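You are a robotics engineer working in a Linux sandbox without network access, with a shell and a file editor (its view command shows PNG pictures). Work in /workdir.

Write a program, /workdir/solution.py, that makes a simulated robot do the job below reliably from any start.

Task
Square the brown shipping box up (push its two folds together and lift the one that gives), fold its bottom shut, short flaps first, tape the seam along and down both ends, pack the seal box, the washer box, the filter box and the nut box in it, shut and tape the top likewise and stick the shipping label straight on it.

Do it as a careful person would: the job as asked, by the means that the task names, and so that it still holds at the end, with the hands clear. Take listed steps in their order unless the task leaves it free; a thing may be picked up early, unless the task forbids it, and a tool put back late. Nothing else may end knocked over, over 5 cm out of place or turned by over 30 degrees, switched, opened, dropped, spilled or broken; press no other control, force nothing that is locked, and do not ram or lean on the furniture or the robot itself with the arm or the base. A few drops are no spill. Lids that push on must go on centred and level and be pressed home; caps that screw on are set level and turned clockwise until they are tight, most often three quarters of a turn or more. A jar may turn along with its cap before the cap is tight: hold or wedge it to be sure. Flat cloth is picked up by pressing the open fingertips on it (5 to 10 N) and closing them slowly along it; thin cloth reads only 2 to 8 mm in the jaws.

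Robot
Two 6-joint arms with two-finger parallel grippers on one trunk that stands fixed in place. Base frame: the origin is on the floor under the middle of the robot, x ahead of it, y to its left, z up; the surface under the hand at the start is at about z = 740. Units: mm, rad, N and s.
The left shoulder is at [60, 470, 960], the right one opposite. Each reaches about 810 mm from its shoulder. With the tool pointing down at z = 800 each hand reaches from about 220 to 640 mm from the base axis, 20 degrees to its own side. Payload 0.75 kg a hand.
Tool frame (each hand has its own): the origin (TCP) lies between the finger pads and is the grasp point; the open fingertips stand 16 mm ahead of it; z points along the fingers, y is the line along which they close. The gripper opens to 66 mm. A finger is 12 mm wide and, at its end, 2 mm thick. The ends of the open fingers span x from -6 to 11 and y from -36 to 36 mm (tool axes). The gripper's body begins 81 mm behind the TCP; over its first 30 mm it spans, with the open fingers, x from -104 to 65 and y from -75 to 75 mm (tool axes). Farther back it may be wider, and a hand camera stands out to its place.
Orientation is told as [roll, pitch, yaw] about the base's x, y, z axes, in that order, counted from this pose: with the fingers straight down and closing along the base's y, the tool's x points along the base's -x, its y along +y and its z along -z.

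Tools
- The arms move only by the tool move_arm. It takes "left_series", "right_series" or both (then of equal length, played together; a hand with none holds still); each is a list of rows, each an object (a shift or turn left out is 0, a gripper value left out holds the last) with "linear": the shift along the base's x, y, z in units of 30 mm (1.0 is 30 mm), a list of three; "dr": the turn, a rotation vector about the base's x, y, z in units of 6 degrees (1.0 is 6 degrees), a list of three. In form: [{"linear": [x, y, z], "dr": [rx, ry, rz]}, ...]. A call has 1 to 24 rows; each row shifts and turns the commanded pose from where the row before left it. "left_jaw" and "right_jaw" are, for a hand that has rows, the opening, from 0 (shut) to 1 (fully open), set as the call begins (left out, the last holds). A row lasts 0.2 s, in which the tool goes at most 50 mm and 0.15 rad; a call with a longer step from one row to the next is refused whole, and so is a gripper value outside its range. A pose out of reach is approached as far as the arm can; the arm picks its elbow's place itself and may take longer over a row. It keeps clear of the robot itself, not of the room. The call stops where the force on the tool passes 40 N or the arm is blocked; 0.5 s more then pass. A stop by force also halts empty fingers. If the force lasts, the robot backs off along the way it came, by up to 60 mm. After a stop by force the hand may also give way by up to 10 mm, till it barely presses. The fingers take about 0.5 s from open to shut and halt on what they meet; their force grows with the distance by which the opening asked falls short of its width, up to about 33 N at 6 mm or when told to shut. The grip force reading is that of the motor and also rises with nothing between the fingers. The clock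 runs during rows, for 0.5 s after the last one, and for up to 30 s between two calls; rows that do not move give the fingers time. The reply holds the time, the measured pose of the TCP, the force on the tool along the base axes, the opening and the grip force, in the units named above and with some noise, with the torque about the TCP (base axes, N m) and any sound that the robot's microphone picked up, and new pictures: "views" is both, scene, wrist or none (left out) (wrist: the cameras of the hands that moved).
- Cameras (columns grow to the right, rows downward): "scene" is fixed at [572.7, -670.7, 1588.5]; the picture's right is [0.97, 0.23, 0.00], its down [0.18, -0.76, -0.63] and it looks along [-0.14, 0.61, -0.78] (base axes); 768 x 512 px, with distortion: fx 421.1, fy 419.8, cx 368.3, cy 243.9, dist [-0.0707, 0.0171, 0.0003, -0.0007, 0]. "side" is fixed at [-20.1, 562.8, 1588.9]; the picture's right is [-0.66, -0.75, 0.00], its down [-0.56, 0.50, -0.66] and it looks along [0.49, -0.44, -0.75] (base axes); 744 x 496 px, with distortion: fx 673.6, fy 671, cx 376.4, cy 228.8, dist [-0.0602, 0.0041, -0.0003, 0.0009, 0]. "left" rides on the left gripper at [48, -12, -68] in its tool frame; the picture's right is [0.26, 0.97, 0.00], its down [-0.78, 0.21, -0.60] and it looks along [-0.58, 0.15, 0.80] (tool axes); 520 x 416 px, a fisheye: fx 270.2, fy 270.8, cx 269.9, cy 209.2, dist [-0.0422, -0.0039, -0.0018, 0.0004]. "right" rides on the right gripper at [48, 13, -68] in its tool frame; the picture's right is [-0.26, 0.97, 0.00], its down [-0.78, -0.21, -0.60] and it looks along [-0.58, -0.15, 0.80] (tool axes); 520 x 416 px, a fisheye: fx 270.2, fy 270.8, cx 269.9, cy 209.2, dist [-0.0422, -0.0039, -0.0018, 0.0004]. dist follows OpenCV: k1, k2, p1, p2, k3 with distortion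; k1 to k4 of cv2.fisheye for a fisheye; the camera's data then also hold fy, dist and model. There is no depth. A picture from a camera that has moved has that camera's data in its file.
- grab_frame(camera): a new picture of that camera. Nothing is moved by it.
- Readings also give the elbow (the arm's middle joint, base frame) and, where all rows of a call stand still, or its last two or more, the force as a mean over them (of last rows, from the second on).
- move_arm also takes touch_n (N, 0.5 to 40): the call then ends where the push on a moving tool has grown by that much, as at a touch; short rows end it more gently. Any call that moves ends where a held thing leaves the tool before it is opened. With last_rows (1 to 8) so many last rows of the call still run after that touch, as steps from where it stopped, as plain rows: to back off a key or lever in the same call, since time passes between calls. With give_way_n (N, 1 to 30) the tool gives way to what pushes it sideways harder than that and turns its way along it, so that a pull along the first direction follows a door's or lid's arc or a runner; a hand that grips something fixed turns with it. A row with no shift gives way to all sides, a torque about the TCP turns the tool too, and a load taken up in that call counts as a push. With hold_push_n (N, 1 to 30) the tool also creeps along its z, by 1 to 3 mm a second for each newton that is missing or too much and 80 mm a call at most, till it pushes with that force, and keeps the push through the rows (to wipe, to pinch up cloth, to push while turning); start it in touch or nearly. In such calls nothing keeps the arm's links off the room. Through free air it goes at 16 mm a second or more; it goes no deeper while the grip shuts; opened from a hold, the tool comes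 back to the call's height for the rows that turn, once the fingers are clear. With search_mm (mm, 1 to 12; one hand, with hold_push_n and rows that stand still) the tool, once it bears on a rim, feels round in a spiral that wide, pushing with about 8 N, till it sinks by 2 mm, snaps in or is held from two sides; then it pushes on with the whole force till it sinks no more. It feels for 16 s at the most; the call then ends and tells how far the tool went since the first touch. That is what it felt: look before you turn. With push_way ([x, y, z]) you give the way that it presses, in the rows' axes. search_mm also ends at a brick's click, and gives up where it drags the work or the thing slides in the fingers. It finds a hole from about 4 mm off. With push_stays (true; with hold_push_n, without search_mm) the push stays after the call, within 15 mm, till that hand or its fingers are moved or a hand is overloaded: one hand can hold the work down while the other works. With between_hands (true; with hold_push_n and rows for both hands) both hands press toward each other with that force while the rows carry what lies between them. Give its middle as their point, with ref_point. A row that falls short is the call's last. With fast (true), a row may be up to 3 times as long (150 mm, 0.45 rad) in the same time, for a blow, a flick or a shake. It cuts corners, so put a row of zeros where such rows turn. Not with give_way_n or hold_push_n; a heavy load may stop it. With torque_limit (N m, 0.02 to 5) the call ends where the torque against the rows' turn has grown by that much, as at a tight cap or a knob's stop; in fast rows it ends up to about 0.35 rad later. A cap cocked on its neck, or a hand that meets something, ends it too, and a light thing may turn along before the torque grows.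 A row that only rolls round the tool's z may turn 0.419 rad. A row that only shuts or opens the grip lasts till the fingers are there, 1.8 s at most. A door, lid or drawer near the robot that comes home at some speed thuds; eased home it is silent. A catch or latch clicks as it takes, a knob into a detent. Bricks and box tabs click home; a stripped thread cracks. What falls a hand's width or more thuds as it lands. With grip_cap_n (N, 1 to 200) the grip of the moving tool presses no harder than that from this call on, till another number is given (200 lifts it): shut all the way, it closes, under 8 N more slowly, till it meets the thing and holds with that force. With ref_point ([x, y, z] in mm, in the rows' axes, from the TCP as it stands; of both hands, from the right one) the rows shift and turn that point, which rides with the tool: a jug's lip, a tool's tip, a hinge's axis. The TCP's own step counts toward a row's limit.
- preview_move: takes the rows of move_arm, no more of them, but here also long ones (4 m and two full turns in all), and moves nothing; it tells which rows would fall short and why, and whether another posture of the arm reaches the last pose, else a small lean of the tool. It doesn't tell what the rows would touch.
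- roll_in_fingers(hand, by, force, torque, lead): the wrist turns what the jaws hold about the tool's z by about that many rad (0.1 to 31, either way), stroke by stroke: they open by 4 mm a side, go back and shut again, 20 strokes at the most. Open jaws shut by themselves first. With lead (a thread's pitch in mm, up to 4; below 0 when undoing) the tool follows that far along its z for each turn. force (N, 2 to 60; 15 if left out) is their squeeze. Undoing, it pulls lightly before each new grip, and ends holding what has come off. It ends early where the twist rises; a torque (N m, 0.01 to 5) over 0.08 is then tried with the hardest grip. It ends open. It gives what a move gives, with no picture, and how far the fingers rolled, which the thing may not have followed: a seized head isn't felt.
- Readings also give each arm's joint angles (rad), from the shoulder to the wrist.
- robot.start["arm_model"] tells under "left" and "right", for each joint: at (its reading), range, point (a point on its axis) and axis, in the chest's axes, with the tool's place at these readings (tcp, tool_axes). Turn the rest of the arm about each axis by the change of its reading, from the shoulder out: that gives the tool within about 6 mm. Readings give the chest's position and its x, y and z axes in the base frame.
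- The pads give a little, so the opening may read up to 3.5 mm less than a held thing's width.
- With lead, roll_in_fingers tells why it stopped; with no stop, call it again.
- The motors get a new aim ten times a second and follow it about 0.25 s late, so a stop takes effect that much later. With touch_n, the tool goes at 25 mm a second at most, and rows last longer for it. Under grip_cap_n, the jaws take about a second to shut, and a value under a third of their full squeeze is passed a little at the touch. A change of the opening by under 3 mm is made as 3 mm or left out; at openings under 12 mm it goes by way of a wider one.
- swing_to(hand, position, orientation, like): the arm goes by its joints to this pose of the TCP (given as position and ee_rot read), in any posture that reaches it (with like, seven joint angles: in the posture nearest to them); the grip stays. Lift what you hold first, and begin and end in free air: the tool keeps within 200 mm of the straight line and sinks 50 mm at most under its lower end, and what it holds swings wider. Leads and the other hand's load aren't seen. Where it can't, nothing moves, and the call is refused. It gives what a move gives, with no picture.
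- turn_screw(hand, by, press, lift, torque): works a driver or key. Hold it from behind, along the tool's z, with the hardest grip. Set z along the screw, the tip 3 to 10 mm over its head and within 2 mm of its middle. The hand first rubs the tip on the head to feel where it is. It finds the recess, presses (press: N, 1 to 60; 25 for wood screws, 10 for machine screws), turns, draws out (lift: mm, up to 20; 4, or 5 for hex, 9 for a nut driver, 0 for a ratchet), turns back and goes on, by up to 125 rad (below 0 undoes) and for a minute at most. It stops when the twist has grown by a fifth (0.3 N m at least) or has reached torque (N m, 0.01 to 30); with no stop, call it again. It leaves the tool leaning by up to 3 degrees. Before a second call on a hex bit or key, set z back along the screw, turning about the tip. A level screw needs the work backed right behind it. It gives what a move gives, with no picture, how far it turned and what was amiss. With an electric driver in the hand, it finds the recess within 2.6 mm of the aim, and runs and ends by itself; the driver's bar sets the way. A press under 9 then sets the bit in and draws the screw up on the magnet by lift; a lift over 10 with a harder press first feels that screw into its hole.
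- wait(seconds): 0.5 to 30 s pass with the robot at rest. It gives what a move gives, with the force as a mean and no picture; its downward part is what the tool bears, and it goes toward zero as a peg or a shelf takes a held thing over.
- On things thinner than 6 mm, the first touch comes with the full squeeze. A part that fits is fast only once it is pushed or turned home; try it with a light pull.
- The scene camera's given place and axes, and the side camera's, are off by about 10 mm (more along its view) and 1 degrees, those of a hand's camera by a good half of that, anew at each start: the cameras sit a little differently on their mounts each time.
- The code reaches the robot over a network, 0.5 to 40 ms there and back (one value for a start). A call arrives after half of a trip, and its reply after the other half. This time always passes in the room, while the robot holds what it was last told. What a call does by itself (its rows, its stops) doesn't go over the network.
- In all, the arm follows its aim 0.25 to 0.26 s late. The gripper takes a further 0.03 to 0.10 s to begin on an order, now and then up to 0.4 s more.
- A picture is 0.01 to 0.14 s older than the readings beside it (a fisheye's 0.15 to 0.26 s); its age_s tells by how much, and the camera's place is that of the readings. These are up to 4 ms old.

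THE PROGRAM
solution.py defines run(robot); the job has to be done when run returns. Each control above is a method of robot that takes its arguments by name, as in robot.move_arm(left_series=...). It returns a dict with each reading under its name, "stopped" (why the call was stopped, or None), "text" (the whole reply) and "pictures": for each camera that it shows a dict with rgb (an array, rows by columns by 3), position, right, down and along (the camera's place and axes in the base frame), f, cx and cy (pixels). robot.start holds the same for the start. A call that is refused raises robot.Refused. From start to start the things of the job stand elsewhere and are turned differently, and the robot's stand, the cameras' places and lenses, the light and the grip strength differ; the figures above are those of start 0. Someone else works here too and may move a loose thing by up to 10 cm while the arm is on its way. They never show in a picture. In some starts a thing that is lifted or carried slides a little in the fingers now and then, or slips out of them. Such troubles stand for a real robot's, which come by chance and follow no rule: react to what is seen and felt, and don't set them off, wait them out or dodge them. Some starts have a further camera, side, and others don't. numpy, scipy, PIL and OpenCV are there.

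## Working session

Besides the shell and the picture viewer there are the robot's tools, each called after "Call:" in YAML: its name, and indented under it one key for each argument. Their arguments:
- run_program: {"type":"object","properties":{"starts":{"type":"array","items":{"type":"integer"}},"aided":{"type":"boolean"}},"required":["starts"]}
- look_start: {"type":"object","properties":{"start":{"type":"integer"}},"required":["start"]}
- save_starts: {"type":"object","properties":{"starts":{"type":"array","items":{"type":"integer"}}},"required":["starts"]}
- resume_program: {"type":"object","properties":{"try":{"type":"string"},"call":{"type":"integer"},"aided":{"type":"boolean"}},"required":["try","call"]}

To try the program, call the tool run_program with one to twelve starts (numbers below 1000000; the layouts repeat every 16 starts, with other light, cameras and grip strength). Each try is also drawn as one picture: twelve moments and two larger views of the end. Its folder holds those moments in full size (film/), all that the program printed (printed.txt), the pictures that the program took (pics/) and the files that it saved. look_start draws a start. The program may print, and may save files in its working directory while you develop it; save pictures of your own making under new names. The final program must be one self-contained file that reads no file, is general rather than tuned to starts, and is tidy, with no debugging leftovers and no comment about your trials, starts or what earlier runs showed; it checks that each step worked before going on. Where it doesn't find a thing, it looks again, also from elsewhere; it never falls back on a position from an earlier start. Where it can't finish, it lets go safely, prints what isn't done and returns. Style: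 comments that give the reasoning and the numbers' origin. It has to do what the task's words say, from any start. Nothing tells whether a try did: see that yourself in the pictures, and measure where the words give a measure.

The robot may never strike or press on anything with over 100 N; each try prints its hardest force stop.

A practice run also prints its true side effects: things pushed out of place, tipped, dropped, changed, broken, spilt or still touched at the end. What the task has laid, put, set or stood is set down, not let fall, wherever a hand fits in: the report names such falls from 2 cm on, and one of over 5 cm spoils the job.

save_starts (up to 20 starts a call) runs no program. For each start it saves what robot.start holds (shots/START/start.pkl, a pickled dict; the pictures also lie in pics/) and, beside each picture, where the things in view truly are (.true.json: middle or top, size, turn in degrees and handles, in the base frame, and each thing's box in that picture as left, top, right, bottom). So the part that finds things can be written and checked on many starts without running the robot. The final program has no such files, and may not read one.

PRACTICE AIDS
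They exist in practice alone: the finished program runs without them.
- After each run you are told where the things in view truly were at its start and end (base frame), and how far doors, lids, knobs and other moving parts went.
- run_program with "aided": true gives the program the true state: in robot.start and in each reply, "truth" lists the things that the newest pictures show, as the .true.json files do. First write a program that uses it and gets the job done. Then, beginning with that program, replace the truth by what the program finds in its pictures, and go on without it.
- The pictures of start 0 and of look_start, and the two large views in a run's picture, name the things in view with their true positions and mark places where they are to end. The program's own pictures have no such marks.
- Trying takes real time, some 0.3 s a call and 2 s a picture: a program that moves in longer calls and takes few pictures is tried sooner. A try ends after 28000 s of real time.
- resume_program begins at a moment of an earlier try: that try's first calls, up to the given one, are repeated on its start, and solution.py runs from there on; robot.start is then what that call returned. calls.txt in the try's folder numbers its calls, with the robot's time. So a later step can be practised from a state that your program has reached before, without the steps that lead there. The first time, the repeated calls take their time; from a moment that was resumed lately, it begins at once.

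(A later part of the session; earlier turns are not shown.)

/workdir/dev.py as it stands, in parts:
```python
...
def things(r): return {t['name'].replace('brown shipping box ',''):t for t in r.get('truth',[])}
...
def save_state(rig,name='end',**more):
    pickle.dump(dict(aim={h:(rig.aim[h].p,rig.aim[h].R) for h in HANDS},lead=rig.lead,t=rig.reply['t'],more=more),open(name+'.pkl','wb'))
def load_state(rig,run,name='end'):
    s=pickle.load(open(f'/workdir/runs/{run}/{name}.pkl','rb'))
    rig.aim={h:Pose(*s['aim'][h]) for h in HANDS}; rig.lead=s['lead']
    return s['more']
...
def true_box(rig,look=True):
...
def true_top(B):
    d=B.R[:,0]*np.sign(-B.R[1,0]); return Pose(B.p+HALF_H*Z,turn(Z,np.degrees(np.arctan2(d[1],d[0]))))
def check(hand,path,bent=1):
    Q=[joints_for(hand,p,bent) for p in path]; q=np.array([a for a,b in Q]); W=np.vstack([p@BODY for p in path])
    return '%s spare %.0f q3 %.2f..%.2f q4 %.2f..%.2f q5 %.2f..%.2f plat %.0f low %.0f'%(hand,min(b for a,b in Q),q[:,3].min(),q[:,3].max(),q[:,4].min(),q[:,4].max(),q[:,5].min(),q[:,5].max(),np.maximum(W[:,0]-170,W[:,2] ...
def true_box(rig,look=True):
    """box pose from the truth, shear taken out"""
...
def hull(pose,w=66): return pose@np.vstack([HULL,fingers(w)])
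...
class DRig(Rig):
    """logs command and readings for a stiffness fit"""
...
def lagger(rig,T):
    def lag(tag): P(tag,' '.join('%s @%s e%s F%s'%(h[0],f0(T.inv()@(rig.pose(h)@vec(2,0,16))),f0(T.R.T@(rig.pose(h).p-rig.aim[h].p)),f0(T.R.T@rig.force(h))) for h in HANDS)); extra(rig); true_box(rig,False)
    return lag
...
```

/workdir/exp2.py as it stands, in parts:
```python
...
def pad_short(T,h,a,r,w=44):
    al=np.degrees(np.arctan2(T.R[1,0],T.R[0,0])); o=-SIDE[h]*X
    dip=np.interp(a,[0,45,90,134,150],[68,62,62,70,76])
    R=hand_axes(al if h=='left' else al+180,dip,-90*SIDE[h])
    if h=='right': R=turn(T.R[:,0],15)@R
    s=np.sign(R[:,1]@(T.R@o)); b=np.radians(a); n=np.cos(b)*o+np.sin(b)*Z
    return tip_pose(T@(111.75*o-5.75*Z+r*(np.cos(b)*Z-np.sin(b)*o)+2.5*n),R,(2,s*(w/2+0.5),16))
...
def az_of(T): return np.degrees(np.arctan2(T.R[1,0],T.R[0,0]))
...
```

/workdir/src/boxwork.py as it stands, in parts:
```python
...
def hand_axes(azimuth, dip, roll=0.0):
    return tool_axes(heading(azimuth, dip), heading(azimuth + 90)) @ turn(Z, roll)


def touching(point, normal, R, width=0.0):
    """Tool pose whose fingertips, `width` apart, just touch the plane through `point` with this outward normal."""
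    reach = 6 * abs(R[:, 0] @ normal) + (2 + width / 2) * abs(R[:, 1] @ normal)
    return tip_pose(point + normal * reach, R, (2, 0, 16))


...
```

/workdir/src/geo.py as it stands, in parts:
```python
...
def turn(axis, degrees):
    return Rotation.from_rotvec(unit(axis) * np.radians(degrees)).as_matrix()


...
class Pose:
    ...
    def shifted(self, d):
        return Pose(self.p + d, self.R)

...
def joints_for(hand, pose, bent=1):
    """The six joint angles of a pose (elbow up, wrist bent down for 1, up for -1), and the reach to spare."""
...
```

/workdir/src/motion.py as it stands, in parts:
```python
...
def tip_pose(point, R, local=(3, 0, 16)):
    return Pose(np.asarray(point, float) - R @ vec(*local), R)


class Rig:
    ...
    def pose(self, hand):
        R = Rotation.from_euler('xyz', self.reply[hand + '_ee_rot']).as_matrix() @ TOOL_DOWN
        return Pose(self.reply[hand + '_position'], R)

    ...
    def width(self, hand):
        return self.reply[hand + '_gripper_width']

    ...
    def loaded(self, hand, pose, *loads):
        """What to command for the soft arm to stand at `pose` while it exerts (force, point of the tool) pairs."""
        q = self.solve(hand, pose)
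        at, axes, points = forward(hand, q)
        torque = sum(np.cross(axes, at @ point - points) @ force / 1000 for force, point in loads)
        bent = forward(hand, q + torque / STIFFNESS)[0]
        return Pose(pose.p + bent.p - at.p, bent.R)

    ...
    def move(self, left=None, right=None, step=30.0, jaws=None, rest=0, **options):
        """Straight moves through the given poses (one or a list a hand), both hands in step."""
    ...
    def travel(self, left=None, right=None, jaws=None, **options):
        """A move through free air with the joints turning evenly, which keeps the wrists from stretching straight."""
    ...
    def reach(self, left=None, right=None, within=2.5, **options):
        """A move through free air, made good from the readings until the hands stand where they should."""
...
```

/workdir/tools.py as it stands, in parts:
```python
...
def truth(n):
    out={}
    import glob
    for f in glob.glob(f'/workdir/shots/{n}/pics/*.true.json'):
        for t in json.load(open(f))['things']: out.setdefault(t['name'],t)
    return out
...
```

```bash
cd /workdir && cat >> exp4.py <<'EOF'
def pivot(B,h,s,sq=0,d=38):
    """closed fingertips on a long wall, rolled by 180*s degrees"""
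    if h=='left': R=hand_axes(-90,12,ROLL0[h]+180*s)
    else: R=hand_axes(90+12,12,ROLL0[h]-180*s)
    return B@tip_pose(vec(0,SIDE[h]*(HALF_W+1-sq),-d),R,(2,0,16))
ROLL0={'left':180-20,'right':35+180}
if __name__=='__main__':
    B=Pose([*SPOT,866.2],turn(Z,SPOT_YAW))
    lift=lambda s:np.interp(s,[0,.01,.2,.7,.99,1],[0,30,90,90,40,2.5])
    for l0,r0 in ((180,35),(160,35),(200,215),(180,180),(180,145),(0,35),(0,-35)):
      ROLL0.update(left=l0,right=r0)
      for h in HANDS:
        path=[pivot(B.shifted(lift(s)*Z),h,s) for s in np.linspace(0,1,11)]
        print(ROLL0[h],check(h,path),[round(float(joints_for(h,p)[0][5]),1) for p in path[::2]],f0(path[5]@vec(-110,0,-120)))
EOF
./py exp4.py | tail -14
```

```text
180 left spare 49 q3 1.35..1.35 q4 1.53..1.56 q5 -2.14..1.00 plat 251 low 742 [1.0, 0.5, -0.1, -0.7, -1.4, -2.1] [603 93 946]
35 right spare 310 q3 2.47..2.57 q4 0.96..1.20 q5 -2.86..3.11 plat 38 low 751 [-2.4, -2.9, 2.8, 2.2, 1.5, 0.7] [226 -176 1009]
160 left spare 49 q3 1.35..1.35 q4 1.53..1.56 q5 -1.78..1.34 plat 251 low 741 [1.3, 0.9, 0.2, -0.4, -1.1, -1.8] [601 103 909]
35 right spare 310 q3 2.47..2.57 q4 0.96..1.20 q5 -2.86..3.11 plat 38 low 751 [-2.4, -2.9, 2.8, 2.2, 1.5, 0.7] [226 -176 1009]
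200 left spare 48 q3 1.35..1.35 q4 1.53..1.56 q5 -2.49..0.65 plat 251 low 741 [0.7, 0.2, -0.5, -1.1, -1.8, -2.5] [593 90 984]
215 right spare 311 q3 2.47..2.57 q4 0.97..1.20 q5 -2.41..0.71 plat 44 low 748 [0.7, 0.3, -0.4, -1.0, -1.6, -2.4] [389 -264 884]
180 left spare 49 q3 1.35..1.35 q4 1.53..1.56 q5 -2.14..1.00 plat 251 low 742 [1.0, 0.5, -0.1, -0.7, -1.4, -2.1] [603 93 946]
180 right spare 310 q3 2.47..2.56 q4 0.96..1.20 q5 -3.03..0.10 plat 70 low 742 [0.1, -0.3, -1.0, -1.6, -2.3, -3.0] [413 -259 946]
180 left spare 49 q3 1.35..1.35 q4 1.53..1.56 q5 -2.14..1.00 plat 251 low 742 [1.0, 0.5, -0.1, -0.7, -1.4, -2.1] [603 93 946]
145 right spare 310 q3 2.47..2.56 q4 0.96..1.20 q5 -2.87..3.06 plat 61 low 748 [-0.5, -0.9, -1.6, -2.2, -2.9, 2.6] [398 -239 1009]
0 left spare 49 q3 1.35..1.35 q4 1.53..1.56 q5 -2.96..3.01 plat 228 low 745 [-2.1, -2.6, 3.0, 2.4, 1.7, 1.0] [413 212 946]
35 right spare 310 q3 2.47..2.57 q4 0.96..1.20 q5 -2.86..3.11 plat 38 low 751 [-2.4, -2.9, 2.8, 2.2, 1.5, 0.7] [226 -176 1009]
0 left spare 49 q3 1.35..1.35 q4 1.53..1.56 q5 -2.96..3.01 plat 228 low 745 [-2.1, -2.6, 3.0, 2.4, 1.7, 1.0] [413 212 946]
-35 right spare 310 q3 2.48..2.57 q4 0.96..1.20 q5 -0.50..2.64 plat 46 low 751 [2.6, 2.2, 1.6, 0.9, 0.3, -0.5] [217 -202 884]
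```

```bash
cd /workdir && cat >> exp4.py <<'EOF'
def pivot(B,h,s,sq=0,d=30):
    """closed fingertips on a long wall, rolled by 180*s degrees"""
    R=hand_axes(-90,17,180+180*s) if h=='left' else hand_axes(90+12,12,250-180*s)
    return B@tip_pose(vec(0,SIDE[h]*(HALF_W+1-sq),-d),R,(2,0,16))
EOF
cat > solution.py <<'EOF'
import sys
sys.path.insert(0,'/workdir')
from exp4 import *
def run(robot):
    rig=DRig(robot); S=load_state(rig,'050_start4','returned')
    B=true_box(rig); T=true_top(B); B=Pose(B.p,T.R); lag=lagger(rig,B)
    W=B.R[:,1]
    rig.travel(left=pivot(B,'left',0,-50).shifted(120*Z),right=pivot(B,'right',0,-60).shifted(170*Z),jaws={'left':0,'right':0})
    rig.move(**{h:pivot(B,h,0,-40) for h in HANDS})
    rig.reach(**{h:pivot(B,h,0,-6) for h in HANDS}); lag('near')
    trim={h:np.zeros(3) for h in HANDS}
    def go(frames,F=9,step=12):
        rig.move(**{h:[rig.loaded(h,pivot(b,h,s),(-SIDE[h]*F*W,TIP)).shifted(trim[h]) for b,s in frames] for h in HANDS},step=step)
        b,s=frames[-1]
        e={h:pivot(b,h,s)@TIP-rig.pose(h)@TIP for h in HANDS}; common=(e['left']+e['right'])@W/2
        for h in HANDS: trim[h]+=0.6*(e[h]-W*(e[h]@W)+common*W)
        lag('s %.2f'%s); P('      ',{h:f0(B.R.T@e[h]) for h in HANDS})
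    go([(B,0)],9,6)
    robot.grab_frame(camera='side')
    off=lambda s:vec(-25*np.sin(np.pi*s),0,np.interp(s,[0,.2,.7,1],[35,70,70,15]))
    for a,b in ((0,0),(0,.25),(.25,.5),(.5,.75),(.75,1)):
        go([(B.shifted(off(s)),s) for s in np.linspace(a,b,5)[1:]]); robot.grab_frame(camera='side')
    E=B.shifted((60-73.5-3)*Z)
    go([(E,1)],9,6)
    rig.move(**{h:pivot(E,h,1,-20) for h in HANDS},step=6); lag('off')
    rig.move(**{h:pivot(E,h,1,-50).shifted(60*Z) for h in HANDS}); true_box(rig)
    save_state(rig,'turned')
EOF
```

```text
(no output)
```

Call:
resume_program:
  try: "050_start4"
  call: 246
  aided: true

```text
start 4: the program ran to its end; ended at 471 s after 28 calls; force stops 0; side effects: none; picture: runs/051_start4/film.png
truly, at the start (base frame, mm): brown shipping box middle [410.0, 50.0, 742.0], turned -90.0 degrees; seal box middle [631.0, 421.0, 764.0], turned 150.0 degrees; brown shipping box inside top [365.0, 50.0, 818.0], turned -90.0 degrees; washer box middle [579.0, 336.0, 766.0], turned 145.0 degrees; filter box middle [521.0, 489.0, 763.0], turned 147.0 degrees; nut box middle [468.0, 405.0, 765.0], turned 151.0 degrees; shipping label middle [450.0, -450.0, 821.0], turned -90.0 degrees; brown shipping box back bottom flap middle [321.0, -100.0, 751.0], turned to 0.0 degrees (shut 90.0, open 0.0); brown shipping box back wall middle [410.0, -100.0, 751.0], turned to 178.0 degrees (shut 90.0, open 0.0); brown shipping box front bottom flap middle [321.0, 50.0, 742.0], turned to 0.0 degrees (shut 90.0, open 0.0); brown shipping box left bottom flap middle [325.0, 85.0, 748.0], turned to 0.0 degrees (shut 90.0, open 0.0); brown shipping box back top flap middle [499.0, -100.0, 751.0], turned to 0.0 degrees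 (shut 90.0, open 0.0); brown shipping box left wall middle [410.0, 85.0, 748.0], turned to 2.0 degrees (shut 90.0, open 0.0); brown shipping box front top flap middle [499.0, 50.0, 742.0], turned to 0.0 degrees (shut 90.0, open 0.0); brown shipping box left top flap middle [495.0, 85.0, 748.0], turned to 0.0 degrees (shut 90.0, open 0.0); red tape gun middle [410.0, -315.0, 775.0], turned 0.0 degrees
truly, at the end (base frame, mm): brown shipping box middle [346.0, -71.0, 792.0], turned 150.0 degrees; seal box middle [631.0, 421.0, 764.0], turned 150.0 degrees; brown shipping box inside top [384.0, -5.0, 748.0], turned 150.0 degrees; washer box middle [579.0, 336.0, 766.0], turned 145.0 degrees; filter box middle [521.0, 489.0, 763.0], turned 147.0 degrees; nut box middle [468.0, 405.0, 765.0], turned 151.0 degrees; shipping label middle [450.0, -450.0, 821.0], turned -90.0 degrees; brown shipping box front top flap middle [346.0, -71.0, 881.0], turned to 0.3 degrees (shut 90.0, open 0.0); brown shipping box back top flap middle [424.0, 60.0, 881.0], turned to 1.2 degrees (shut 90.0, open 0.0); brown shipping box back wall middle [424.0, 61.0, 792.0], turned to 89.5 degrees (shut 90.0, open 0.0); brown shipping box front bottom flap middle [365.0, -38.0, 742.0], turned to 90.2 degrees (shut 90.0, open 0.0); brown shipping box left top flap middle [482.0, -61.0, 877.0], turned to -0.0 degrees (shut 90.0, open 0.0); brown shipping box back bottom flap middle [405.0, 28.0, 742.0], turned to 90.2 degrees (shut 90.0, open 0.0); brown shipping box right top flap middle [288.0, 50.0, 877.0], turned to 0.0 degrees (shut 90.0, open 0.0); brown shipping box left wall middle [482.0, -61.0, 792.0], turned to 90.5 degrees (shut 90.0, open 0.0); brown shipping box right wall middle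 [288.0, 51.0, 792.0], turned to 90.5 degrees (shut 90.0, open 0.0)
truly, parts that move: brown shipping box back bottom flap turns from 90 (shut) to 0 (open) degrees: 0 at the start, 0 to 90.3 on the way, 90.2 at the end; brown shipping box back wall turns from 90 (shut) to 0 (open) degrees: 178 at the start, 89.5 to 178 on the way, 89.5 at the end; brown shipping box front bottom flap turns from 90 (shut) to 0 (open) degrees: 0 at the start, 0 to 90.2 on the way, 90.2 at the end; brown shipping box left bottom flap turns from 90 (shut) to 0 (open) degrees: 0 at the start, 0 to 90 on the way, 89.9 at the end; brown shipping box back top flap turns from 90 (shut) to 0 (open) degrees: 0 at the start, -1.7 to 1.2 on the way, 1.2 at the end; brown shipping box left wall turns from 90 (shut) to 0 (open) degrees: 2 at the start, 2 to 90.5 on the way, 90.5 at the end; brown shipping box front top flap turns from 90 (shut) to 0 (open) degrees: 0 at the start, 0 to 0.3 on the way, 0.3 at the end; brown shipping box left top flap turns from 90 (shut) to 0 (open) degrees: 0 at the start, 0 to 0 on the way, -0 at the end
```

```bash
cd /workdir && W=260 ./last; ./states
```

```text
== 051_start4  (274 calls)
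   truebox [389.7 -5.0 866.1] az 152.0 H [0, 0, -1.0] sh 90 bb=90 fb=90 lb=90 rb=90
near l @[1 87 -31] e[0 0 0] F[-11 0 4] r @[-0 -84 -31] e[0 0 0] F[-2 -3 4]
   truebox [389.7 -4.9 866.2] az 152.2 H [0, 0, -1.0] sh 90 bb=90 fb=90 lb=90 rb=90 bt=1
s 0.00 l @[-2 76 -31] e[8 27 -3] F[10 10 -4] r @[2 -81 -30] e[2 -7 -7] F[-1 -14 -2]
   truebox [389.7 -5.4 866.2] az 152.2 H [0, 0, -1.0] sh 90 bb=90 fb=90 lb=90 rb=90 bt=1
       {'left': '[2 3 1]', 'right': '[-2 2 0]'}
s 0.00 l @[-1 77 2] e[8 26 -6] F[11 7 -6] r @[1 -81 0] e[2 -8 -11] F[3 -2 -10]
   truebox [389.5 -5.7 898.2] az 151.8 H [0.01, 0.02, -1.0] sh 90 bb=90 fb=90 lb=90 rb=90 bt=1
       {'left': '[1 3 3]', 'right': '[-1 2 5]'}
s 0.25 l @[-16 71 40] e[8 25 -5] F[11 8 -5] r @[-14 -87 40] e[3 -6 -8] F[3 -1 -7]
   truebox [355.8 7.3 930.0] az 149.8 H [0.58, -0.35, -0.73] sh 90 bb=90 fb=90 lb=90 rb=90 bt=1
       {'left': '[0 1 -0]', 'right': '[-1 -1 -0]'}
s 0.50 l @[-21 65 38] e[9 23 -7] F[9 7 -5] r @[-26 -90 41] e[-2 -6 -7] F[2 -3 -6]
   truebox [338.5 14.3 910.0] az 149.3 H [0.82, -0.56, -0.06] sh 90 bb=90 fb=90 lb=90 rb=90 bt=1
       {'left': '[-1 2 2]', 'right': '[4 -1 -1]'}
s 0.75 l @[-16 68 37] e[9 22 0] F[-9 7 2] r @[-17 -87 30] e[-1 -7 -9] F[-2 -11 3]
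   truebox [352.9 10.9 881.8] az -27.9 H [0.58, -0.47, 0.67] sh 90 bb=90 fb=90 lb=90 rb=90 bt=1
       {'left': '[0 4 -6]', 'right': '[1 -1 1]'}
s 1.00 l @[-1 78 -14] e[7 25 -0] F[-9 7 3] r @[3 -78 -16] e[2 -8 -10] F[-3 -13 3]
   truebox [389.4 1.1 823.0] az -30.8 H [-0.01, -0.12, 0.99] sh 90 bb=90 fb=90 lb=90 rb=90 bt=1
       {'left': '[1 2 -1]', 'right': '[-3 -1 1]'}
s 1.00 l @[1 83 -47] e[9 29 -2] F[-11 9 3] r @[5 -74 -38] e[5 -4 -2] F[-1 -15 10]
   truebox [394.1 1.2 794.9] az -31.7 H [-0.02, -0.03, 1.0] sh 90 bb=90 fb=90 lb=90 rb=90 bt=1
       {'left': '[-1 -3 1]', 'right': '[-5 -6 -8]'}
off l @[-4 98 -50] e[-3 -1 -3] F[10 -0 -5] r @[-1 -103 -51] e[-1 -3 -4] F[0 3 -0]
   truebox [385.0 -5.1 792.4] az -30.1 H [0, 0, 1.0] sh 90 bb=90 fb=90 lb=90 rb=90 bt=1
   truebox [385.0 -5.1 792.2] az -30.0 H [0, 0, 1.0] sh 90 bb=90 fb=90 bt=1
051_start4 turned@274
```

```bash
cd /workdir && cat >> exp4.py <<'EOF'
def splay(T,h,a,r=58,x=0):
    """closed fingertips on the inner face of a long flap bent outward by a"""
    o=SIDE[h]*Y; b=np.radians(a)
    R=hand_axes(az_of(T)+5,61) if h=='left' else hand_axes(az_of(T)+95,68)
    n=-np.cos(b)*o+np.sin(b)*Z
    pt=76.75*o-1.75*Z+x*X+r*(np.cos(b)*Z+np.sin(b)*o)+1.75*n
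    return touching(T@pt,T.R@n,R), T.R@n
if __name__=='__main__':
    T=Pose([*SPOT,845.5],turn(Z,SPOT_YAW))
    for x in (0,-15):
      for h in HANDS: print(check(h,[splay(T,h,a,x=x)[0] for a in range(-15,85,10)]))
      print([round(gap(hull(splay(T,'left',a,x=x)[0],0),hull(splay(T,'right',a,x=x)[0],0))) for a in (-25,-15,0,20,80)])
    print(truth_items:=[(t['name'],t['size'],t['yaw']) for t in __import__('tools').truth(4).values() if 'size' in t and 'shipping' not in t['name']])
EOF
./py exp4.py | tail -7
```

```text
left spare 102 q3 -0.33..-0.29 q4 0.62..0.81 q5 0.55..0.68 plat 147 low 904
right spare 161 q3 0.12..0.18 q4 0.56..0.76 q5 -0.39..-0.29 plat 92 low 916
[8, 19, 29, 54, 132]
left spare 116 q3 -0.35..-0.30 q4 0.60..0.78 q5 0.58..0.71 plat 135 low 904
right spare 163 q3 0.10..0.15 q4 0.55..0.75 q5 -0.32..-0.25 plat 83 low 916
[8, 19, 29, 54, 132]
[('seal box', [75.0, 56.0, 36.0], 150.0), ('washer box', [80.0, 50.0, 40.0], 145.0), ('filter box', [70.0, 45.0, 34.0], 147.0), ('nut box', [80.0, 52.0, 38.0], 151.0), ('red tape gun', [307.0, 125.0, 58.0], 0.0)]
```

```bash
cd /workdir && cat >> exp4.py <<'EOF'
def splay(T,h,a,r=58,x=0):
    o=SIDE[h]*Y; b=np.radians(a)
    R=hand_axes(az_of(T)-3,58) if h=='left' else hand_axes(az_of(T)+92,62)
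    n=-np.cos(b)*o+np.sin(b)*Z
    pt=76.75*o-1.75*Z+x*X+r*(np.cos(b)*Z+np.sin(b)*o)+1.75*n
    return touching(T@pt,T.R@n,R), T.R@n
def slot_pose(T,sx,sy,h,lean=13):
    """(grip in the item's frame, item's pose in the slot); item's frame at its middle, x along its length"""
    G=tip_pose(vec(-14 if sx>0 else 17,0,h/2-14),hand_axes(0,69 if sx>0 else 86),(2,0,16))
    S=T@Pose([44*sx,35*sy,-105.5+7+h/2+6],turn(X,lean*sy))
    return G,S
if __name__=='__main__':
    print([round(gap(hull(splay(T,'left',a)[0],0),hull(splay(T,'right',a)[0],0))) for a in (-25,-15,0,20,80)])
    for sx in (1,-1):
        for sy in (1,-1):
            G,S=slot_pose(T,sx,sy,38); print(sx,sy,check('left',[S@G,(S@G).shifted(170*Z)]))
EOF
./py exp4.py | tail -5
cat > solution.py <<'EOF'
import sys
sys.path.insert(0,'/workdir')
from exp4 import *
def run(robot):
    rig=DRig(robot); S=load_state(rig,'051_start4','turned')
    B=true_box(rig); T=true_top(B); lag=lagger(rig,T)
    at=lambda a:{h:splay(T,h,a)[0] for h in HANDS}
    rig.move(**{h:rig.aim[h].shifted(110*Z) for h in HANDS})
    rig.travel(**{h:p.shifted(70*Z+SIDE[h]*20*T.R[:,1]) for h,p in at(-12).items()})
    rig.reach(**{h:p.shifted(40*Z) for h,p in at(-12).items()})
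    rig.reach(**at(-12),step=10); lag('in')
    def go(a,b):
        rig.move(**{h:[rig.loaded(h,splay(T,h,x)[0],(-splay(T,h,x)[1]*np.interp(x,[-5,15],[0,8]),TIP)) for x in np.linspace(a,b,4)[1:]] for h in HANDS},step=8); lag(b)
    for a,b in ((-12,10),(10,30),(30,55),(55,80)): go(a,b)
    robot.grab_frame(camera='side')
    rig.move(**{h:[at(a)[h] for a in (70,50,30)] for h in HANDS},step=12); lag('back')
    rig.move(**{h:p.shifted(60*Z) for h,p in at(10).items()})
    B=true_box(rig); T=true_top(B)
    save_state(rig,'splayed')
    rig.move(right=rig.aim['right'].shifted(vec(-20,-170,40)))
    I=things(rig.reply)
    for name,(sx,sy) in zip(('seal box','washer box','filter box','nut box'),((1,-1),(1,1),(-1,1),(-1,-1))):
        t=I[name]; h=t['size'][2]; G,S=slot_pose(T,sx,sy,h)
        opts=[Pose(t['centre'],turn(Z,t['yaw']+k)) for k in (0,180)]
        K=max(opts,key=lambda k:min(joints_for('left',k@G)[1],60)-20*abs(joints_for('left',k@G)[0][5]))
        P(name,check('left',[K@G]))
        rig.travel(left=(K@G).shifted(120*Z),jaws={'left':66})
        rig.reach(left=(K@G).shifted(25*Z),within=1.5); rig.reach(left=K@G,step=8); st(rig,'at',['left'])
        rig.move(jaws={'left':0},rest=4,grip_cap_n=14); st(rig,'grip',['left'])
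        rig.move(left=(K@G).shifted(190*Z),step=25); st(rig,'up',['left'])
        rig.travel(left=(S@G).shifted(185*Z))
        rig.reach(left=(S@G).shifted(60*Z),step=20); rig.reach(left=S@G,step=8); st(rig,'in',['left'])
        robot.grab_frame(camera='side'); rig.reply=robot.wait(seconds=.5); t=things(rig.reply).get(name); P(t and (f0(T.inv()@vec(*t['centre'])),t['tilt']))
        rig.move(jaws={'left':rig.width('left')+9},rest=3)
        rig.move(left=(S@G).shifted(130*Z),step=20)
        true_box(rig); t=things(rig.reply).get(name); P(t and (f0(T.inv()@vec(*t['centre'])),t['tilt'],t['yaw']))
    rig.travel(left=rig.aim['left'].shifted(vec(0,200,50))); true_box(rig)
    save_state(rig,'packed')
EOF
```

```text
[23, 40, 51, 78, 155]
1 1 left spare 13 q3 -0.42..-0.36 q4 1.02..1.45 q5 0.43..0.62 plat 142 low 823
1 -1 left spare 22 q3 0.04..0.06 q4 0.75..1.19 q5 0.44..0.47 plat 145 low 823
-1 1 left spare 3 q3 -0.24..-0.24 q4 1.32..1.84 q5 0.40..0.53 plat 134 low 847
-1 -1 left spare 15 q3 0.18..0.20 q4 1.06..1.53 q5 0.35..0.44 plat 121 low 847
```

Call:
resume_program:
  try: "051_start4"
  call: 274
  aided: true

```text
start 4: the program ran to its end; ended at 609 s after 102 calls; force stops 8, the hardest at 51 N; side effects: ct goods was pushed out of place; ct carton front top is still touched; picture: runs/052_start4/film.png
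truly, at the start (base frame, mm): brown shipping box middle [410.0, 50.0, 742.0], turned -90.0 degrees; seal box middle [631.0, 421.0, 764.0], turned 150.0 degrees; brown shipping box inside top [365.0, 50.0, 818.0], turned -90.0 degrees; washer box middle [579.0, 336.0, 766.0], turned 145.0 degrees; filter box middle [521.0, 489.0, 763.0], turned 147.0 degrees; nut box middle [468.0, 405.0, 765.0], turned 151.0 degrees; shipping label middle [450.0, -450.0, 821.0], turned -90.0 degrees; brown shipping box back bottom flap middle [321.0, -100.0, 751.0], turned to 0.0 degrees (shut 90.0, open 0.0); brown shipping box back wall middle [410.0, -100.0, 751.0], turned to 178.0 degrees (shut 90.0, open 0.0); brown shipping box front bottom flap middle [321.0, 50.0, 742.0], turned to 0.0 degrees (shut 90.0, open 0.0); brown shipping box left bottom flap middle [325.0, 85.0, 748.0], turned to 0.0 degrees (shut 90.0, open 0.0); brown shipping box back top flap middle [499.0, -100.0, 751.0], turned to 0.0 degrees (shut 90.0, open 0.0); brown shipping box left wall middle [410.0, 85.0, 748.0], turned to 2.0 degrees (shut 90.0, open 0.0); brown shipping box front top flap middle [499.0, 50.0, 742.0], turned to 0.0 degrees (shut 90.0, open 0.0); brown shipping box left top flap middle [495.0, 85.0, 748.0], turned to 0.0 degrees (shut 90.0, open 0.0); red tape gun middle [410.0, -315.0, 775.0], turned 0.0 degrees
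truly, at the end (base frame, mm): brown shipping box middle [294.0, 147.0, 891.0], turned 164.0 degrees; seal box middle [381.0, 184.0, 779.0], turned 164.0 degrees; brown shipping box inside top [298.0, 162.0, 804.0], turned 164.0 degrees; washer box middle [683.0, 631.0, 766.0], turned 155.0 degrees; filter box middle [603.0, 777.0, 763.0], turned 157.0 degrees; nut box middle [565.0, 683.0, 765.0], turned 161.0 degrees; shipping label middle [450.0, -450.0, 821.0], turned -90.0 degrees; brown shipping box front top flap middle [311.0, 205.0, 955.0], turned to -14.0 degrees (shut 90.0, open 0.0); brown shipping box left top flap middle [428.0, 227.0, 887.0], turned to 8.6 degrees (shut 90.0, open 0.0); brown shipping box left wall middle [416.0, 163.0, 832.0], turned to 90.4 degrees (shut 90.0, open 0.0); brown shipping box front bottom flap middle [290.0, 134.0, 829.0], turned to 89.9 degrees (shut 90.0, open 0.0); brown shipping box left bottom flap middle [369.0, 140.0, 802.0], turned to 89.7 degrees (shut 90.0, open 0.0); brown shipping box right top flap middle [219.0, 288.0, 888.0], turned to -0.0 degrees (shut 90.0, open 0.0); brown shipping box back wall middle [323.0, 242.0, 774.0], turned to 89.6 degrees (shut 90.0, open 0.0); brown shipping box back bottom flap middle [305.0, 181.0, 770.0], turned to 89.9 degrees (shut 90.0, open 0.0); brown shipping box right wall middle [201.0, 226.0, 832.0], turned to 90.4 degrees (shut 90.0, open 0.0)
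truly, parts that move: brown shipping box back bottom flap turns from 90 (shut) to 0 (open) degrees: 0 at the start, 0 to 90.3 on the way, 89.9 at the end; brown shipping box back wall turns from 90 (shut) to 0 (open) degrees: 178 at the start, 89.5 to 178 on the way, 89.6 at the end; brown shipping box front bottom flap turns from 90 (shut) to 0 (open) degrees: 0 at the start, 0 to 90.2 on the way, 89.9 at the end; brown shipping box left bottom flap turns from 90 (shut) to 0 (open) degrees: 0 at the start, 0 to 90 on the way, 89.7 at the end; brown shipping box back top flap turns from 90 (shut) to 0 (open) degrees: 0 at the start, -138.1 to 1.2 on the way, -78.4 at the end; brown shipping box left wall turns from 90 (shut) to 0 (open) degrees: 2 at the start, 2 to 90.5 on the way, 90.4 at the end; brown shipping box front top flap turns from 90 (shut) to 0 (open) degrees: 0 at the start, -91.2 to 2.8 on the way, -14 at the end; brown shipping box left top flap turns from 90 (shut) to 0 (open) degrees: 0 at the start, 0 to 29 on the way, 8.6 at the end
```

```bash
cd /workdir && W=260 ./last; ./states
```

```text
== 052_start4  (376 calls)
   truebox [385.0 -5.1 792.2] az -30.0 H [0, 0, 1.0] sh 90 bb=90 fb=90 bt=1
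in l @[-0 59 55] e[0 0 0] F[-9 3 -0] r @[1 -60 53] e[0 0 0] F[-1 -4 5]
   truebox [385.0 -5.5 792.3] az -29.8 H [0, 0, 1.0] sh 90 bb=90 fb=90 bt=-4 ft=-8
10 l @[1 87 51] e[-3 -18 -1] F[9 -11 -2] r @[-2 -82 50] e[-3 2 0] F[1 12 0]
   truebox [382.9 -7.5 792.2] az -30.9 H [0, 0, 1.0] sh 90 bb=90 fb=90 bt=-26 ft=-23
30 l @[-1 103 47] e[-3 -25 7] F[7 -10 3] r @[-2 -104 45] e[-3 4 6] F[0 12 4]
   truebox [387.0 -1.0 792.3] az -30.0 H [0, 0, 1.0] sh 90 bb=90 fb=90 bt=-34 ft=-43
55 l @[-3 126 27] e[0 -14 7] F[3 -6 7] r @[-1 -128 27] e[-1 2 5] F[0 9 3]
   truebox [387.7 1.7 792.2] az -29.2 H [0, 0, 1.0] sh 90 bb=90 fb=90 bt=-65 ft=-71
80 l @[-5 132 5] e[2 -8 9] F[3 -4 8] r @[-1 -138 3] e[-0 3 3] F[1 5 6]
   truebox [387.3 2.7 792.2] az -28.8 H [0, 0, 1.0] sh 90 bb=90 fb=90 rb=90 bt=-90 ft=-91
back l @[-0 106 49] e[-0 4 -2] F[-1 1 -5] r @[-2 -102 48] e[-2 -3 -4] F[-1 -8 1]
   truebox [401.2 20.9 792.3] az -30.0 H [0, 0, 1.0] sh 90 bb=90 fb=90 rb=90 bt=-45 ft=-54
   truebox [401.2 20.9 792.2] az -30.1 H [0, 0, 1.0] sh 90 bb=90 fb=90 bt=-45 ft=-45
seal box left spare 112 q3 0.29..0.29 q4 0.66..0.66 q5 -0.72..-0.72 plat 335 low 822
at l t504 [616 430 783] e [0.0 0.0 0.0] 0.0 F [-8 -1 3] w66.0 q5 0.66
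grip l t506 [617 430 783] e [1.0 0.3 -0.1] 0.4 F [-6 -0 2] w55.7 q5 0.66
up l t508 [620 431 966] e [4.1 1.0 -7.5] 0.6 F [-1 1 -6] w55.7 q5 1.14
in l t517 [410 -20 791] e [0.0 0.0 0.0] 0.0 F [-8 9 3] w55.7 q5 0.63
('[45 -32 -73]', 13)
   truebox [399.9 18.6 792.3] az -29.7 H [0, 0, 1.0] sh 90 bb=90 fb=90 lb=90 bt=-44 ft=-45
('[45 -34 -80]', 0, 150.0)
washer box left spare 152 q3 0.29..0.29 q4 0.55..0.55 q5 -0.65..-0.65 plat 287 low 826
   STOP stopped in row 4 (left hand): the force on the tool passed its limit at 51 N (the readings are from after the stop); the commanded pose is now the measured one
at l t531 [571 348 823] e [0.0 0.0 0.0] 0.0 F [-4 2 2] w64.7 q5 0.60
   >> stops so far: 1, the hardest at 51 N
   >> stopped in row 4 (left hand): the force on the tool passed its limit at 51 N (the readings are from after the stop); the commanded pose is now the measured one
grip l t535 [573 348 825] e [1.9 0.1 1.4] 0.5 F [0 0 2] w0.0 q5 0.59
   >> stops so far: 1, the hardest at 51 N
up l t537 [567 347 973] e [2.3 0.5 -4.7] 0.5 F [1 1 -5] w0.0 q5 1.05
   >> stops so far: 1, the hardest at 51 N
in l t548 [438 36 793] e [0.0 0.0 0.0] 0.0 F [-9 9 4] w0.0 q5 0.90
   >> stops so far: 1, the hardest at 51 N
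('[-3 359 -79]', 0)
   truebox [482.4 243.0 792.2] az -30.6 H [0, 0, 1.0] sh 90 fb=90 lb=90 ft=-45
('[-3 359 -79]', 0, 146.0)
filter box left spare 141 q3 0.05..0.05 q4 0.86..0.86 q5 -0.65..-0.65 plat 292 low 843
   STOP stopped in row 4 (left hand): the force on the tool passed its limit at 49 N (the readings are from after the stop); the commanded pose is now the measured one
   STOP stopped in row 6 (left hand): the force on the tool passed its limit at 51 N (the readings are from after the stop); the commanded pose is now the measured one
at l t560 [547 469 847] e [0.0 0.0 0.0] 0.0 F [-6 -2 1] w66.0 q5 0.97
   >> stops so far: 3, the hardest at 51 N
   >> stopped in row 6 (left hand): the force on the tool passed its limit at 51 N (the readings are from after the stop); the commanded pose is now the measured one
grip l t566 [549 463 848] e [1.3 -6.2 1.1] 1.1 F [-7 -2 2] w12.7 q5 0.97
   >> stops so far: 3, the hardest at 51 N
up l t568 [538 480 965] e [1.5 1.2 -6.9] 0.9 F [0 -0 -7] w12.2 q5 1.37
   >> stops so far: 3, the hardest at 51 N
   STOP stopped in row 8 (left hand): the force on the tool passed its limit at 40 N (the readings are from after the stop); the commanded pose is now the measured one
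in l t576 [395 43 847] e [0.0 0.0 0.0] 0.0 F [-2 4 3] w12.0 q5 1.21
   >> stops so far: 4, the hardest at 51 N
   >> stopped in row 8 (left hand): the force on the tool passed its limit at 40 N (the readings are from after the stop); the commanded pose is now the measured one
('[-204 755 -82]', 0)
   truebox [351.4 143.5 799.0] az -7.8 H [0.01, 0.09, 1.0] sh 90 bb=90 fb=90 lb=90 bt=-79 ft=-14
('[-204 755 -82]', 0, 157.0)
nut box left spare 188 q3 0.03..0.03 q4 0.75..0.75 q5 -0.37..-0.37 plat 238 low 847
   STOP stopped in row 4 (left hand): the force on the tool passed its limit at 40 N (the readings are from after the stop); the commanded pose is now the measured one
   STOP stopped in row 9 (left hand): the force on the tool passed its limit at 40 N (the readings are from after the stop); the commanded pose is now the measured one
at l t587 [519 385 866] e [0.0 0.0 0.0] 0.0 F [-4 2 5] w66.0 q5 0.77
   >> stops so far: 6, the hardest at 51 N
   >> stopped in row 9 (left hand): the force on the tool passed its limit at 40 N (the readings are from after the stop); the commanded pose is now the measured one
grip l t592 [521 390 867] e [1.7 5.2 1.2] 0.4 F [-1 2 6] w29.3 q5 0.77
   >> stops so far: 6, the hardest at 51 N
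   STOP stopped in row 4 (left hand): the held thing left the tool; the commanded pose is now the measured one
up l t593 [497 391 930] e [0.0 0.0 0.0] 0.0 F [-1 2 0] w12.5 q5 1.09
   >> stops so far: 6, the hardest at 51 N
   >> stopped in row 4 (left hand): the held thing left the tool; the commanded pose is now the measured one
   STOP stopped in row 4 (left hand): the force on the tool passed its limit at 40 N (the readings are from after the stop); the commanded pose is now the measured one
   STOP stopped in row 10 (left hand): the force on the tool passed its limit at 40 N (the readings are from after the stop); the commanded pose is now the measured one
in l t602 [378 -6 884] e [0.0 0.0 0.0] 0.0 F [-0 3 3] w11.7 q5 0.99
   >> stops so far: 8, the hardest at 51 N
   >> stopped in row 10 (left hand): the force on the tool passed its limit at 40 N (the readings are from after the stop); the commanded pose is now the measured one
('[-190 655 -80]', 0)
   truebox [305.2 132.3 836.2] az -28.8 H [0.4, -0.19, 0.9] sh 90 bb=90 fb=90 lb=90 bt=-78 ft=-12 lt=9
('[-190 655 -80]', 0, 161.0)
   truebox [308.4 194.6 832.5] az -16.2 H [0.21, 0.73, 0.65] sh 90 bb=90 fb=90 lb=90 ft=-14 lt=9
052_start4 splayed@295 packed@376
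```

```bash
cd /workdir && for r in 027 028 029; do echo == $r; sed 's/ L \[[^]]*\]//; s/ n [0-9]* res [0-9.]*//; s/H \[[^]]*\]//' runs/${r}_start4/log.txt | cut -c1-150 | paste - - | cut -c1-170; done | tail -42
```

```text
closed20 q 0.73 0.16 2.25 2.33 0.72 -2.62 lim 0.43 spare 293 plat 121 low 184 q 0.31 0.75 1.22 1.32 1.48 -1.96 lim 0.47 spare 77 plat 282 low 184	   z 866.2 sh 80.7 fl 1.
   z 866.2 sh 80.5 fl 6.8 3.8  l along 0.2 out -1.5 z 50.7 e[-0.3 2.5 -1.0] r along 1.4 out 2.8 z 47.4 e[5.5 -5.2 -4.3]	   z 877.4 sh 80.5 fl 7.0 5.3  l along 0.6 out -2.
   z 879.4 sh 80.5 fl 7.3 5.5  l along -0.1 out -2.6 z 50.3 e[0.7 1.3 -0.6] r along 1.6 out 1.7 z 47.1 e[4.9 -5.0 -2.8]	   z 867.7 sh 79.0 fl 6.8 5.9  l along -0.0 out -1
   z 866.2 sh 78.6 fl 1.2 1.5  l along -2.8 out 27.8 z 121.9 e[1.8 0.6 0.1] r along 10.2 out 25.6 z 114.6 e[0.8 3.4 -7.1]	   truebox [422.6 -24.2 866.2] az 127.9  sh 79 l
pad q 0.94 0.30 1.43 -0.02 1.02 1.61 lim 0.92 spare 112 plat 209 low 302 q 0.59 0.81 0.56 0.39 1.71 0.16 lim 0.41 spare 10 plat 258 low 302	   z 866.2 sh 78.7 fl 1.0 1.4 
   z 866.8 sh 78.6 fl 2.7 2.0  l along 8.0 out -24.6 z 66.3 e[-2.6 2.2 -0.6] r along -3.4 out -22.6 z 64.8 e[4.5 -4.6 -1.3]	   z 882.0 sh 78.6 fl 4.0 3.7  l along 7.3 out
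   z 882.3 sh 78.6 fl 4.3 4.0  l along 7.4 out -26.7 z 67.1 e[-0.5 -0.2 2.8] r along -3.9 out -24.3 z 66.5 e[5.8 -3.0 4.4]	   z 866.2 sh 78.6 fl 4.3 4.3  l along 8.3 out 
   z 866.2 sh 78.6 fl 1.4 1.4  l along 4.7 out 2.4 z 95.4 e[1.3 -0.2 -41.7] r along -2.7 out 2.9 z 93.7 e[0.0 0.0 0.0]	
== 028
   truebox [425.5 -21.6 866.1] az 125.4  sh 82 rb=1	start l e[0.0 0.0 0.0] F[10 1 1] r e[0.0 0.0 0.0] F[2 15 1]
   truebox [436.1 -7.2 866.2] az 130.8  sh 79 rb=-1	0 l e[-2.6 0.4 0.4] F[-10 0 -2] r e[1.0 -1.1 3.5] F[-0 -2 -5]
   truebox [437.0 -8.4 866.2] az 131.0  sh 79 rb=-1	10 l e[-1.5 -1.1 0.6] F[-13 0 -3] r e[4.8 -0.0 4.1] F[2 11 3]
   truebox [439.8 -12.5 866.2] az 131.3  sh 79 lb=6 rb=4	20 l e[-2.1 -2.5 2.2] F[-10 0 2] r e[10.2 -0.1 1.7] F[3 6 4]
   truebox [441.6 -16.2 866.3] az 131.3  sh 77 lb=12 rb=11	30 l e[-0.8 -3.6 3.1] F[-14 -1 2] r e[14.1 1.3 4.4] F[4 5 8]
   truebox [441.7 -15.9 866.3] az 131.3  sh 77 bb=-1 fb=-3 lb=22 rb=16	45 l e[-1.2 -4.8 5.4] F[-3 -1 9] r e[17.4 2.7 9.9] F[5 1 7]
   truebox [442.4 -15.5 866.2] az 131.2  sh 77 bb=-4 fb=-7 lb=36 rb=26	60 l e[-0.5 -4.8 8.6] F[-12 0 8] r e[17.8 3.1 14.8] F[5 1 10]
   truebox [443.0 -16.0 866.2] az 130.9  sh 78 bb=-8 fb=-11 lb=49 rb=40	75 l e[3.6 -3.4 18.3] F[-0 -0 15] r e[12.4 2.9 21.8] F[4 7 14]
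   truebox [443.5 -16.3 866.1] az 130.7  sh 79 bb=-11 fb=-13 lb=56 rb=53	90 l e[3.2 2.8 11.3] F[5 1 8] r e[-4.1 -1.9 14.3] F[-2 3 7]
   truebox [438.8 -8.5 866.3] az 130.4  sh 87 bb=-2 fb=-2 lb=78 rb=78	105 l e[2.1 0.3 8.7] F[5 1 6] r e[-11.3 -3.9 11.4] F[-2 3 6]
   truebox [437.4 -9.1 866.3] az 130.5  sh 88 bb=-2 fb=-2 lb=94 rb=94	120 l e[2.7 -0.6 9.2] F[6 1 5] r e[-15.3 -4.1 11.0] F[-3 3 5]
   truebox [437.2 -9.1 866.2] az 130.5  sh 88 bb=-2 fb=-2 lb=106 rb=105	134 l e[2.1 -0.8 8.3] F[6 1 4] r e[-17.8 -3.8 12.4] F[-4 7 11]
   truebox [436.5 -8.6 866.0] az 130.4  sh 88 bb=-2 fb=-1 lb=120 rb=111	held l e[-0.1 -0.8 4.9] F[4 0 3] r e[-17.6 -4.2 12.2] F[-3 5 10]
   truebox [435.8 -8.2 866.0] az 130.5  sh 89 bb=-2 fb=-2 lb=127 rb=111	110 l e[-2.2 -1.3 2.1] F[-1 2 -2] r e[-7.1 -4.7 9.6] F[-2 -10 0]
   truebox [435.6 -8.8 866.3] az 130.5  sh 89 bb=-2 fb=-1 lb=109 rb=101	90 l e[-1.5 -1.7 -0.1] F[1 0 -3] r e[1.2 -2.3 9.2] F[-0 -6 -2]
   truebox [437.5 -9.2 866.2] az 130.5  sh 87 bb=-2 fb=-1 lb=92 rb=84	70 l e[-1.9 -4.6 -3.7] F[1 0 -4] r e[2.4 -2.4 0.5] F[1 -1 -6]
   truebox [436.5 -8.0 866.3] az 130.5  sh 87 bb=-2 fb=-1 lb=75 rb=72	50 l e[-1.7 -5.7 -3.6] F[-0 -1 -5] r e[-1.3 -3.6 1.8] F[-0 -1 -4]
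   truebox [436.3 -8.0 866.3] az 130.5  sh 87 bb=-2 fb=-1 lb=75 rb=66	out l t176 [388 24 1033] e [-4.9 -3.6 -3.6] 0.8 F [-0 0 -4] w40.0 q5 0.98
out r t176 [454 -73 1036] e [-1.8 -0.5 -0.4] 0.7 F [-2 -2 -4] w40.0 q5 1.41	   truebox [436.3 -8.0 866.3] az 130.5  sh 87 bb=-2 fb=-1 lb=75 rb=66
== 029
   truebox [425.5 -21.6 866.1] az 125.4  sh 82 rb=1	start l e[0.0 0.0 0.0] F[11 -0 1] r e[0.0 0.0 0.0] F[-1 -5 0]
   truebox [425.5 -21.5 866.2] az 125.4  sh 82 rb=1	45 l e[-2.8 -2.5 4.6] F[-7 -0 8] r e[18.8 5.5 9.6] F[4 3 8]
   truebox [428.3 -22.3 866.1] az 125.4  sh 82 fb=-3 lb=36 rb=22	90 l e[1.9 -0.8 15.5] F[-2 -1 12] r e[18.5 6.2 18.2] F[4 4 14]
   truebox [431.0 -24.5 866.1] az 125.0  sh 86 bb=-4 fb=-5 lb=71 rb=67	135 l e[1.7 -2.1 7.1] F[-4 -0 3] r e[1.7 2.0 15.0] F[-0 4 9]
   truebox [424.8 -22.9 866.1] az 124.6  sh 89 bb=-1 fb=-9 lb=130 rb=125	150 l e[3.4 -2.3 8.7] F[-3 0 3] r e[-3.2 1.7 14.2] F[-1 5 10]
   truebox [423.1 -22.1 866.0] az 124.6  sh 90 bb=-1 fb=-10 lb=141 rb=140	160 l e[7.1 -2.2 13.4] F[23 -0 4] r e[-12.6 1.6 17.8] F[-5 8 14]
   truebox [421.5 -19.9 866.1] az 124.7  sh 92 bb=-1 fb=-10 lb=141 rb=140	held l e[6.5 -2.4 13.4] F[16 0 5] r e[-13.3 1.5 17.8] F[-5 7 12]
   truebox [421.0 -19.3 866.1] az 124.7  sh 92 bb=-1 fb=-10 lb=141 rb=140	70 l e[-1.8 -2.1 -2.9] F[6 -0 -1] r e[4.6 0.9 2.5] F[-0 -1 -5]
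   truebox [419.1 -24.3 866.3] az 122.4  sh 91 bb=-1 fb=-2 lb=85 rb=84	160 l e[4.7 -0.8 13.1] F[22 1 3] r e[-16.4 1.5 18.3] F[-6 9 12]
   truebox [416.4 -19.2 866.0] az 122.6  sh 91 bb=-1 fb=-3 lb=140 rb=139	held l e[1.8 -2.6 13.7] F[10 -0 3] r e[-19.0 -0.1 18.2] F[-6 2 10]
   truebox [414.0 -18.2 866.0] az 122.5  sh 92 bb=-1 fb=-3 lb=140 rb=139	70 l e[-2.5 -2.2 -5.4] F[1 0 -4] r e[3.1 1.7 2.8] F[0 -0 -5]
   truebox [415.5 -23.4 866.3] az 121.5  sh 90 bb=-1 fb=-1 lb=85 rb=84	out l t239 [393 24 1013] e [-1.3 -0.8 -2.9] 0.4 F [0 1 -5] w44.0 q5 0.99
out r t239 [461 -71 1020] e [6.9 -0.9 4.6] 0.4 F [-1 -1 -4] w44.5 q5 1.36	   truebox [415.5 -23.4 866.3] az 121.5  sh 90 bb=-1 fb=-1 lb=85 rb=84
```

```bash
cd /workdir && cat > solution.py <<'EOF'
import sys
sys.path.insert(0,'/workdir')
from exp4 import *
def run(robot):
    rig=DRig(robot); S=load_state(rig,'052_start4','splayed')
    B=true_box(rig); T=true_top(B); lag=lagger(rig,T)
    rig.move(right=rig.aim['right'].shifted(vec(-20,-170,40)))
    I=things(rig.reply)
    def high(p): return Pose([*p.p[:2],965],p.R)
    for name,(sx,sy) in zip(('seal box','washer box','filter box','nut box'),((1,-1),(-1,1),(1,1),(-1,-1))):
        t=I[name]; h=t['size'][2]; G,S=slot_pose(T,sx,sy,h,10)
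        opts=[Pose(t['centre'],turn(Z,t['yaw']+k)) for k in (0,180)]
        K=max(opts,key=lambda k:min(joints_for('left',k@G)[1],60)-20*abs(joints_for('left',k@G)[0][5]))
        rig.travel(left=[high(K@G),(K@G).shifted(60*Z)],jaws={'left':66})
        rig.reach(left=(K@G).shifted(25*Z),within=1.5); rig.reach(left=K@G,step=8)
        rig.move(jaws={'left':0},rest=4,grip_cap_n=14)
        rig.travel(left=[(K@G).shifted(60*Z),high(K@G),high(S@G)]); st(rig,'up',['left'])
        rig.reach(left=(S@G).shifted(60*Z),step=20); rig.reach(left=S@G,step=8)
        rig.move(jaws={'left':rig.width('left')+9},rest=3)
        rig.move(left=high(S@G),step=25)
        true_box(rig); t=things(rig.reply).get(name); P(t and (f0(T.inv()@vec(*t['centre'])),t['tilt'],t['yaw']))
    rig.move(jaws={'left':44,'right':44},grip_cap_n=200)
    save_state(rig,'packed')
    B=true_box(rig); T=true_top(B); lag=lagger(rig,T)
    at=lambda a:{h:pad_short(T,h,a,47) for h in HANDS}
    for h in HANDS: P(check(h,[at(a)[h] for a in range(-18,150,12)]))
    def arc(a,b,step=8):
        A=np.linspace(a,b,int(abs(a-b)/12)+2)[1:]; rig.move(**{h:[at(x)[h] for x in A] for h in HANDS},step=step); lag(b)
    rig.travel(**{h:p.shifted(70*Z) for h,p in at(-18).items()})
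    rig.reach(**at(-18)); lag('start')
    arc(-18,45); arc(45,90); arc(90,135); arc(135,150)
    robot.grab_frame(camera='side')
    rig.reply=robot.wait(seconds=5); lag('held')
    arc(150,60,15)
    rig.move(**{h:rig.aim[h].shifted(60*Z) for h in HANDS}); st(rig,'out')
    B=true_box(rig)
    save_state(rig,'short')
EOF
```

```text
(no output)
```

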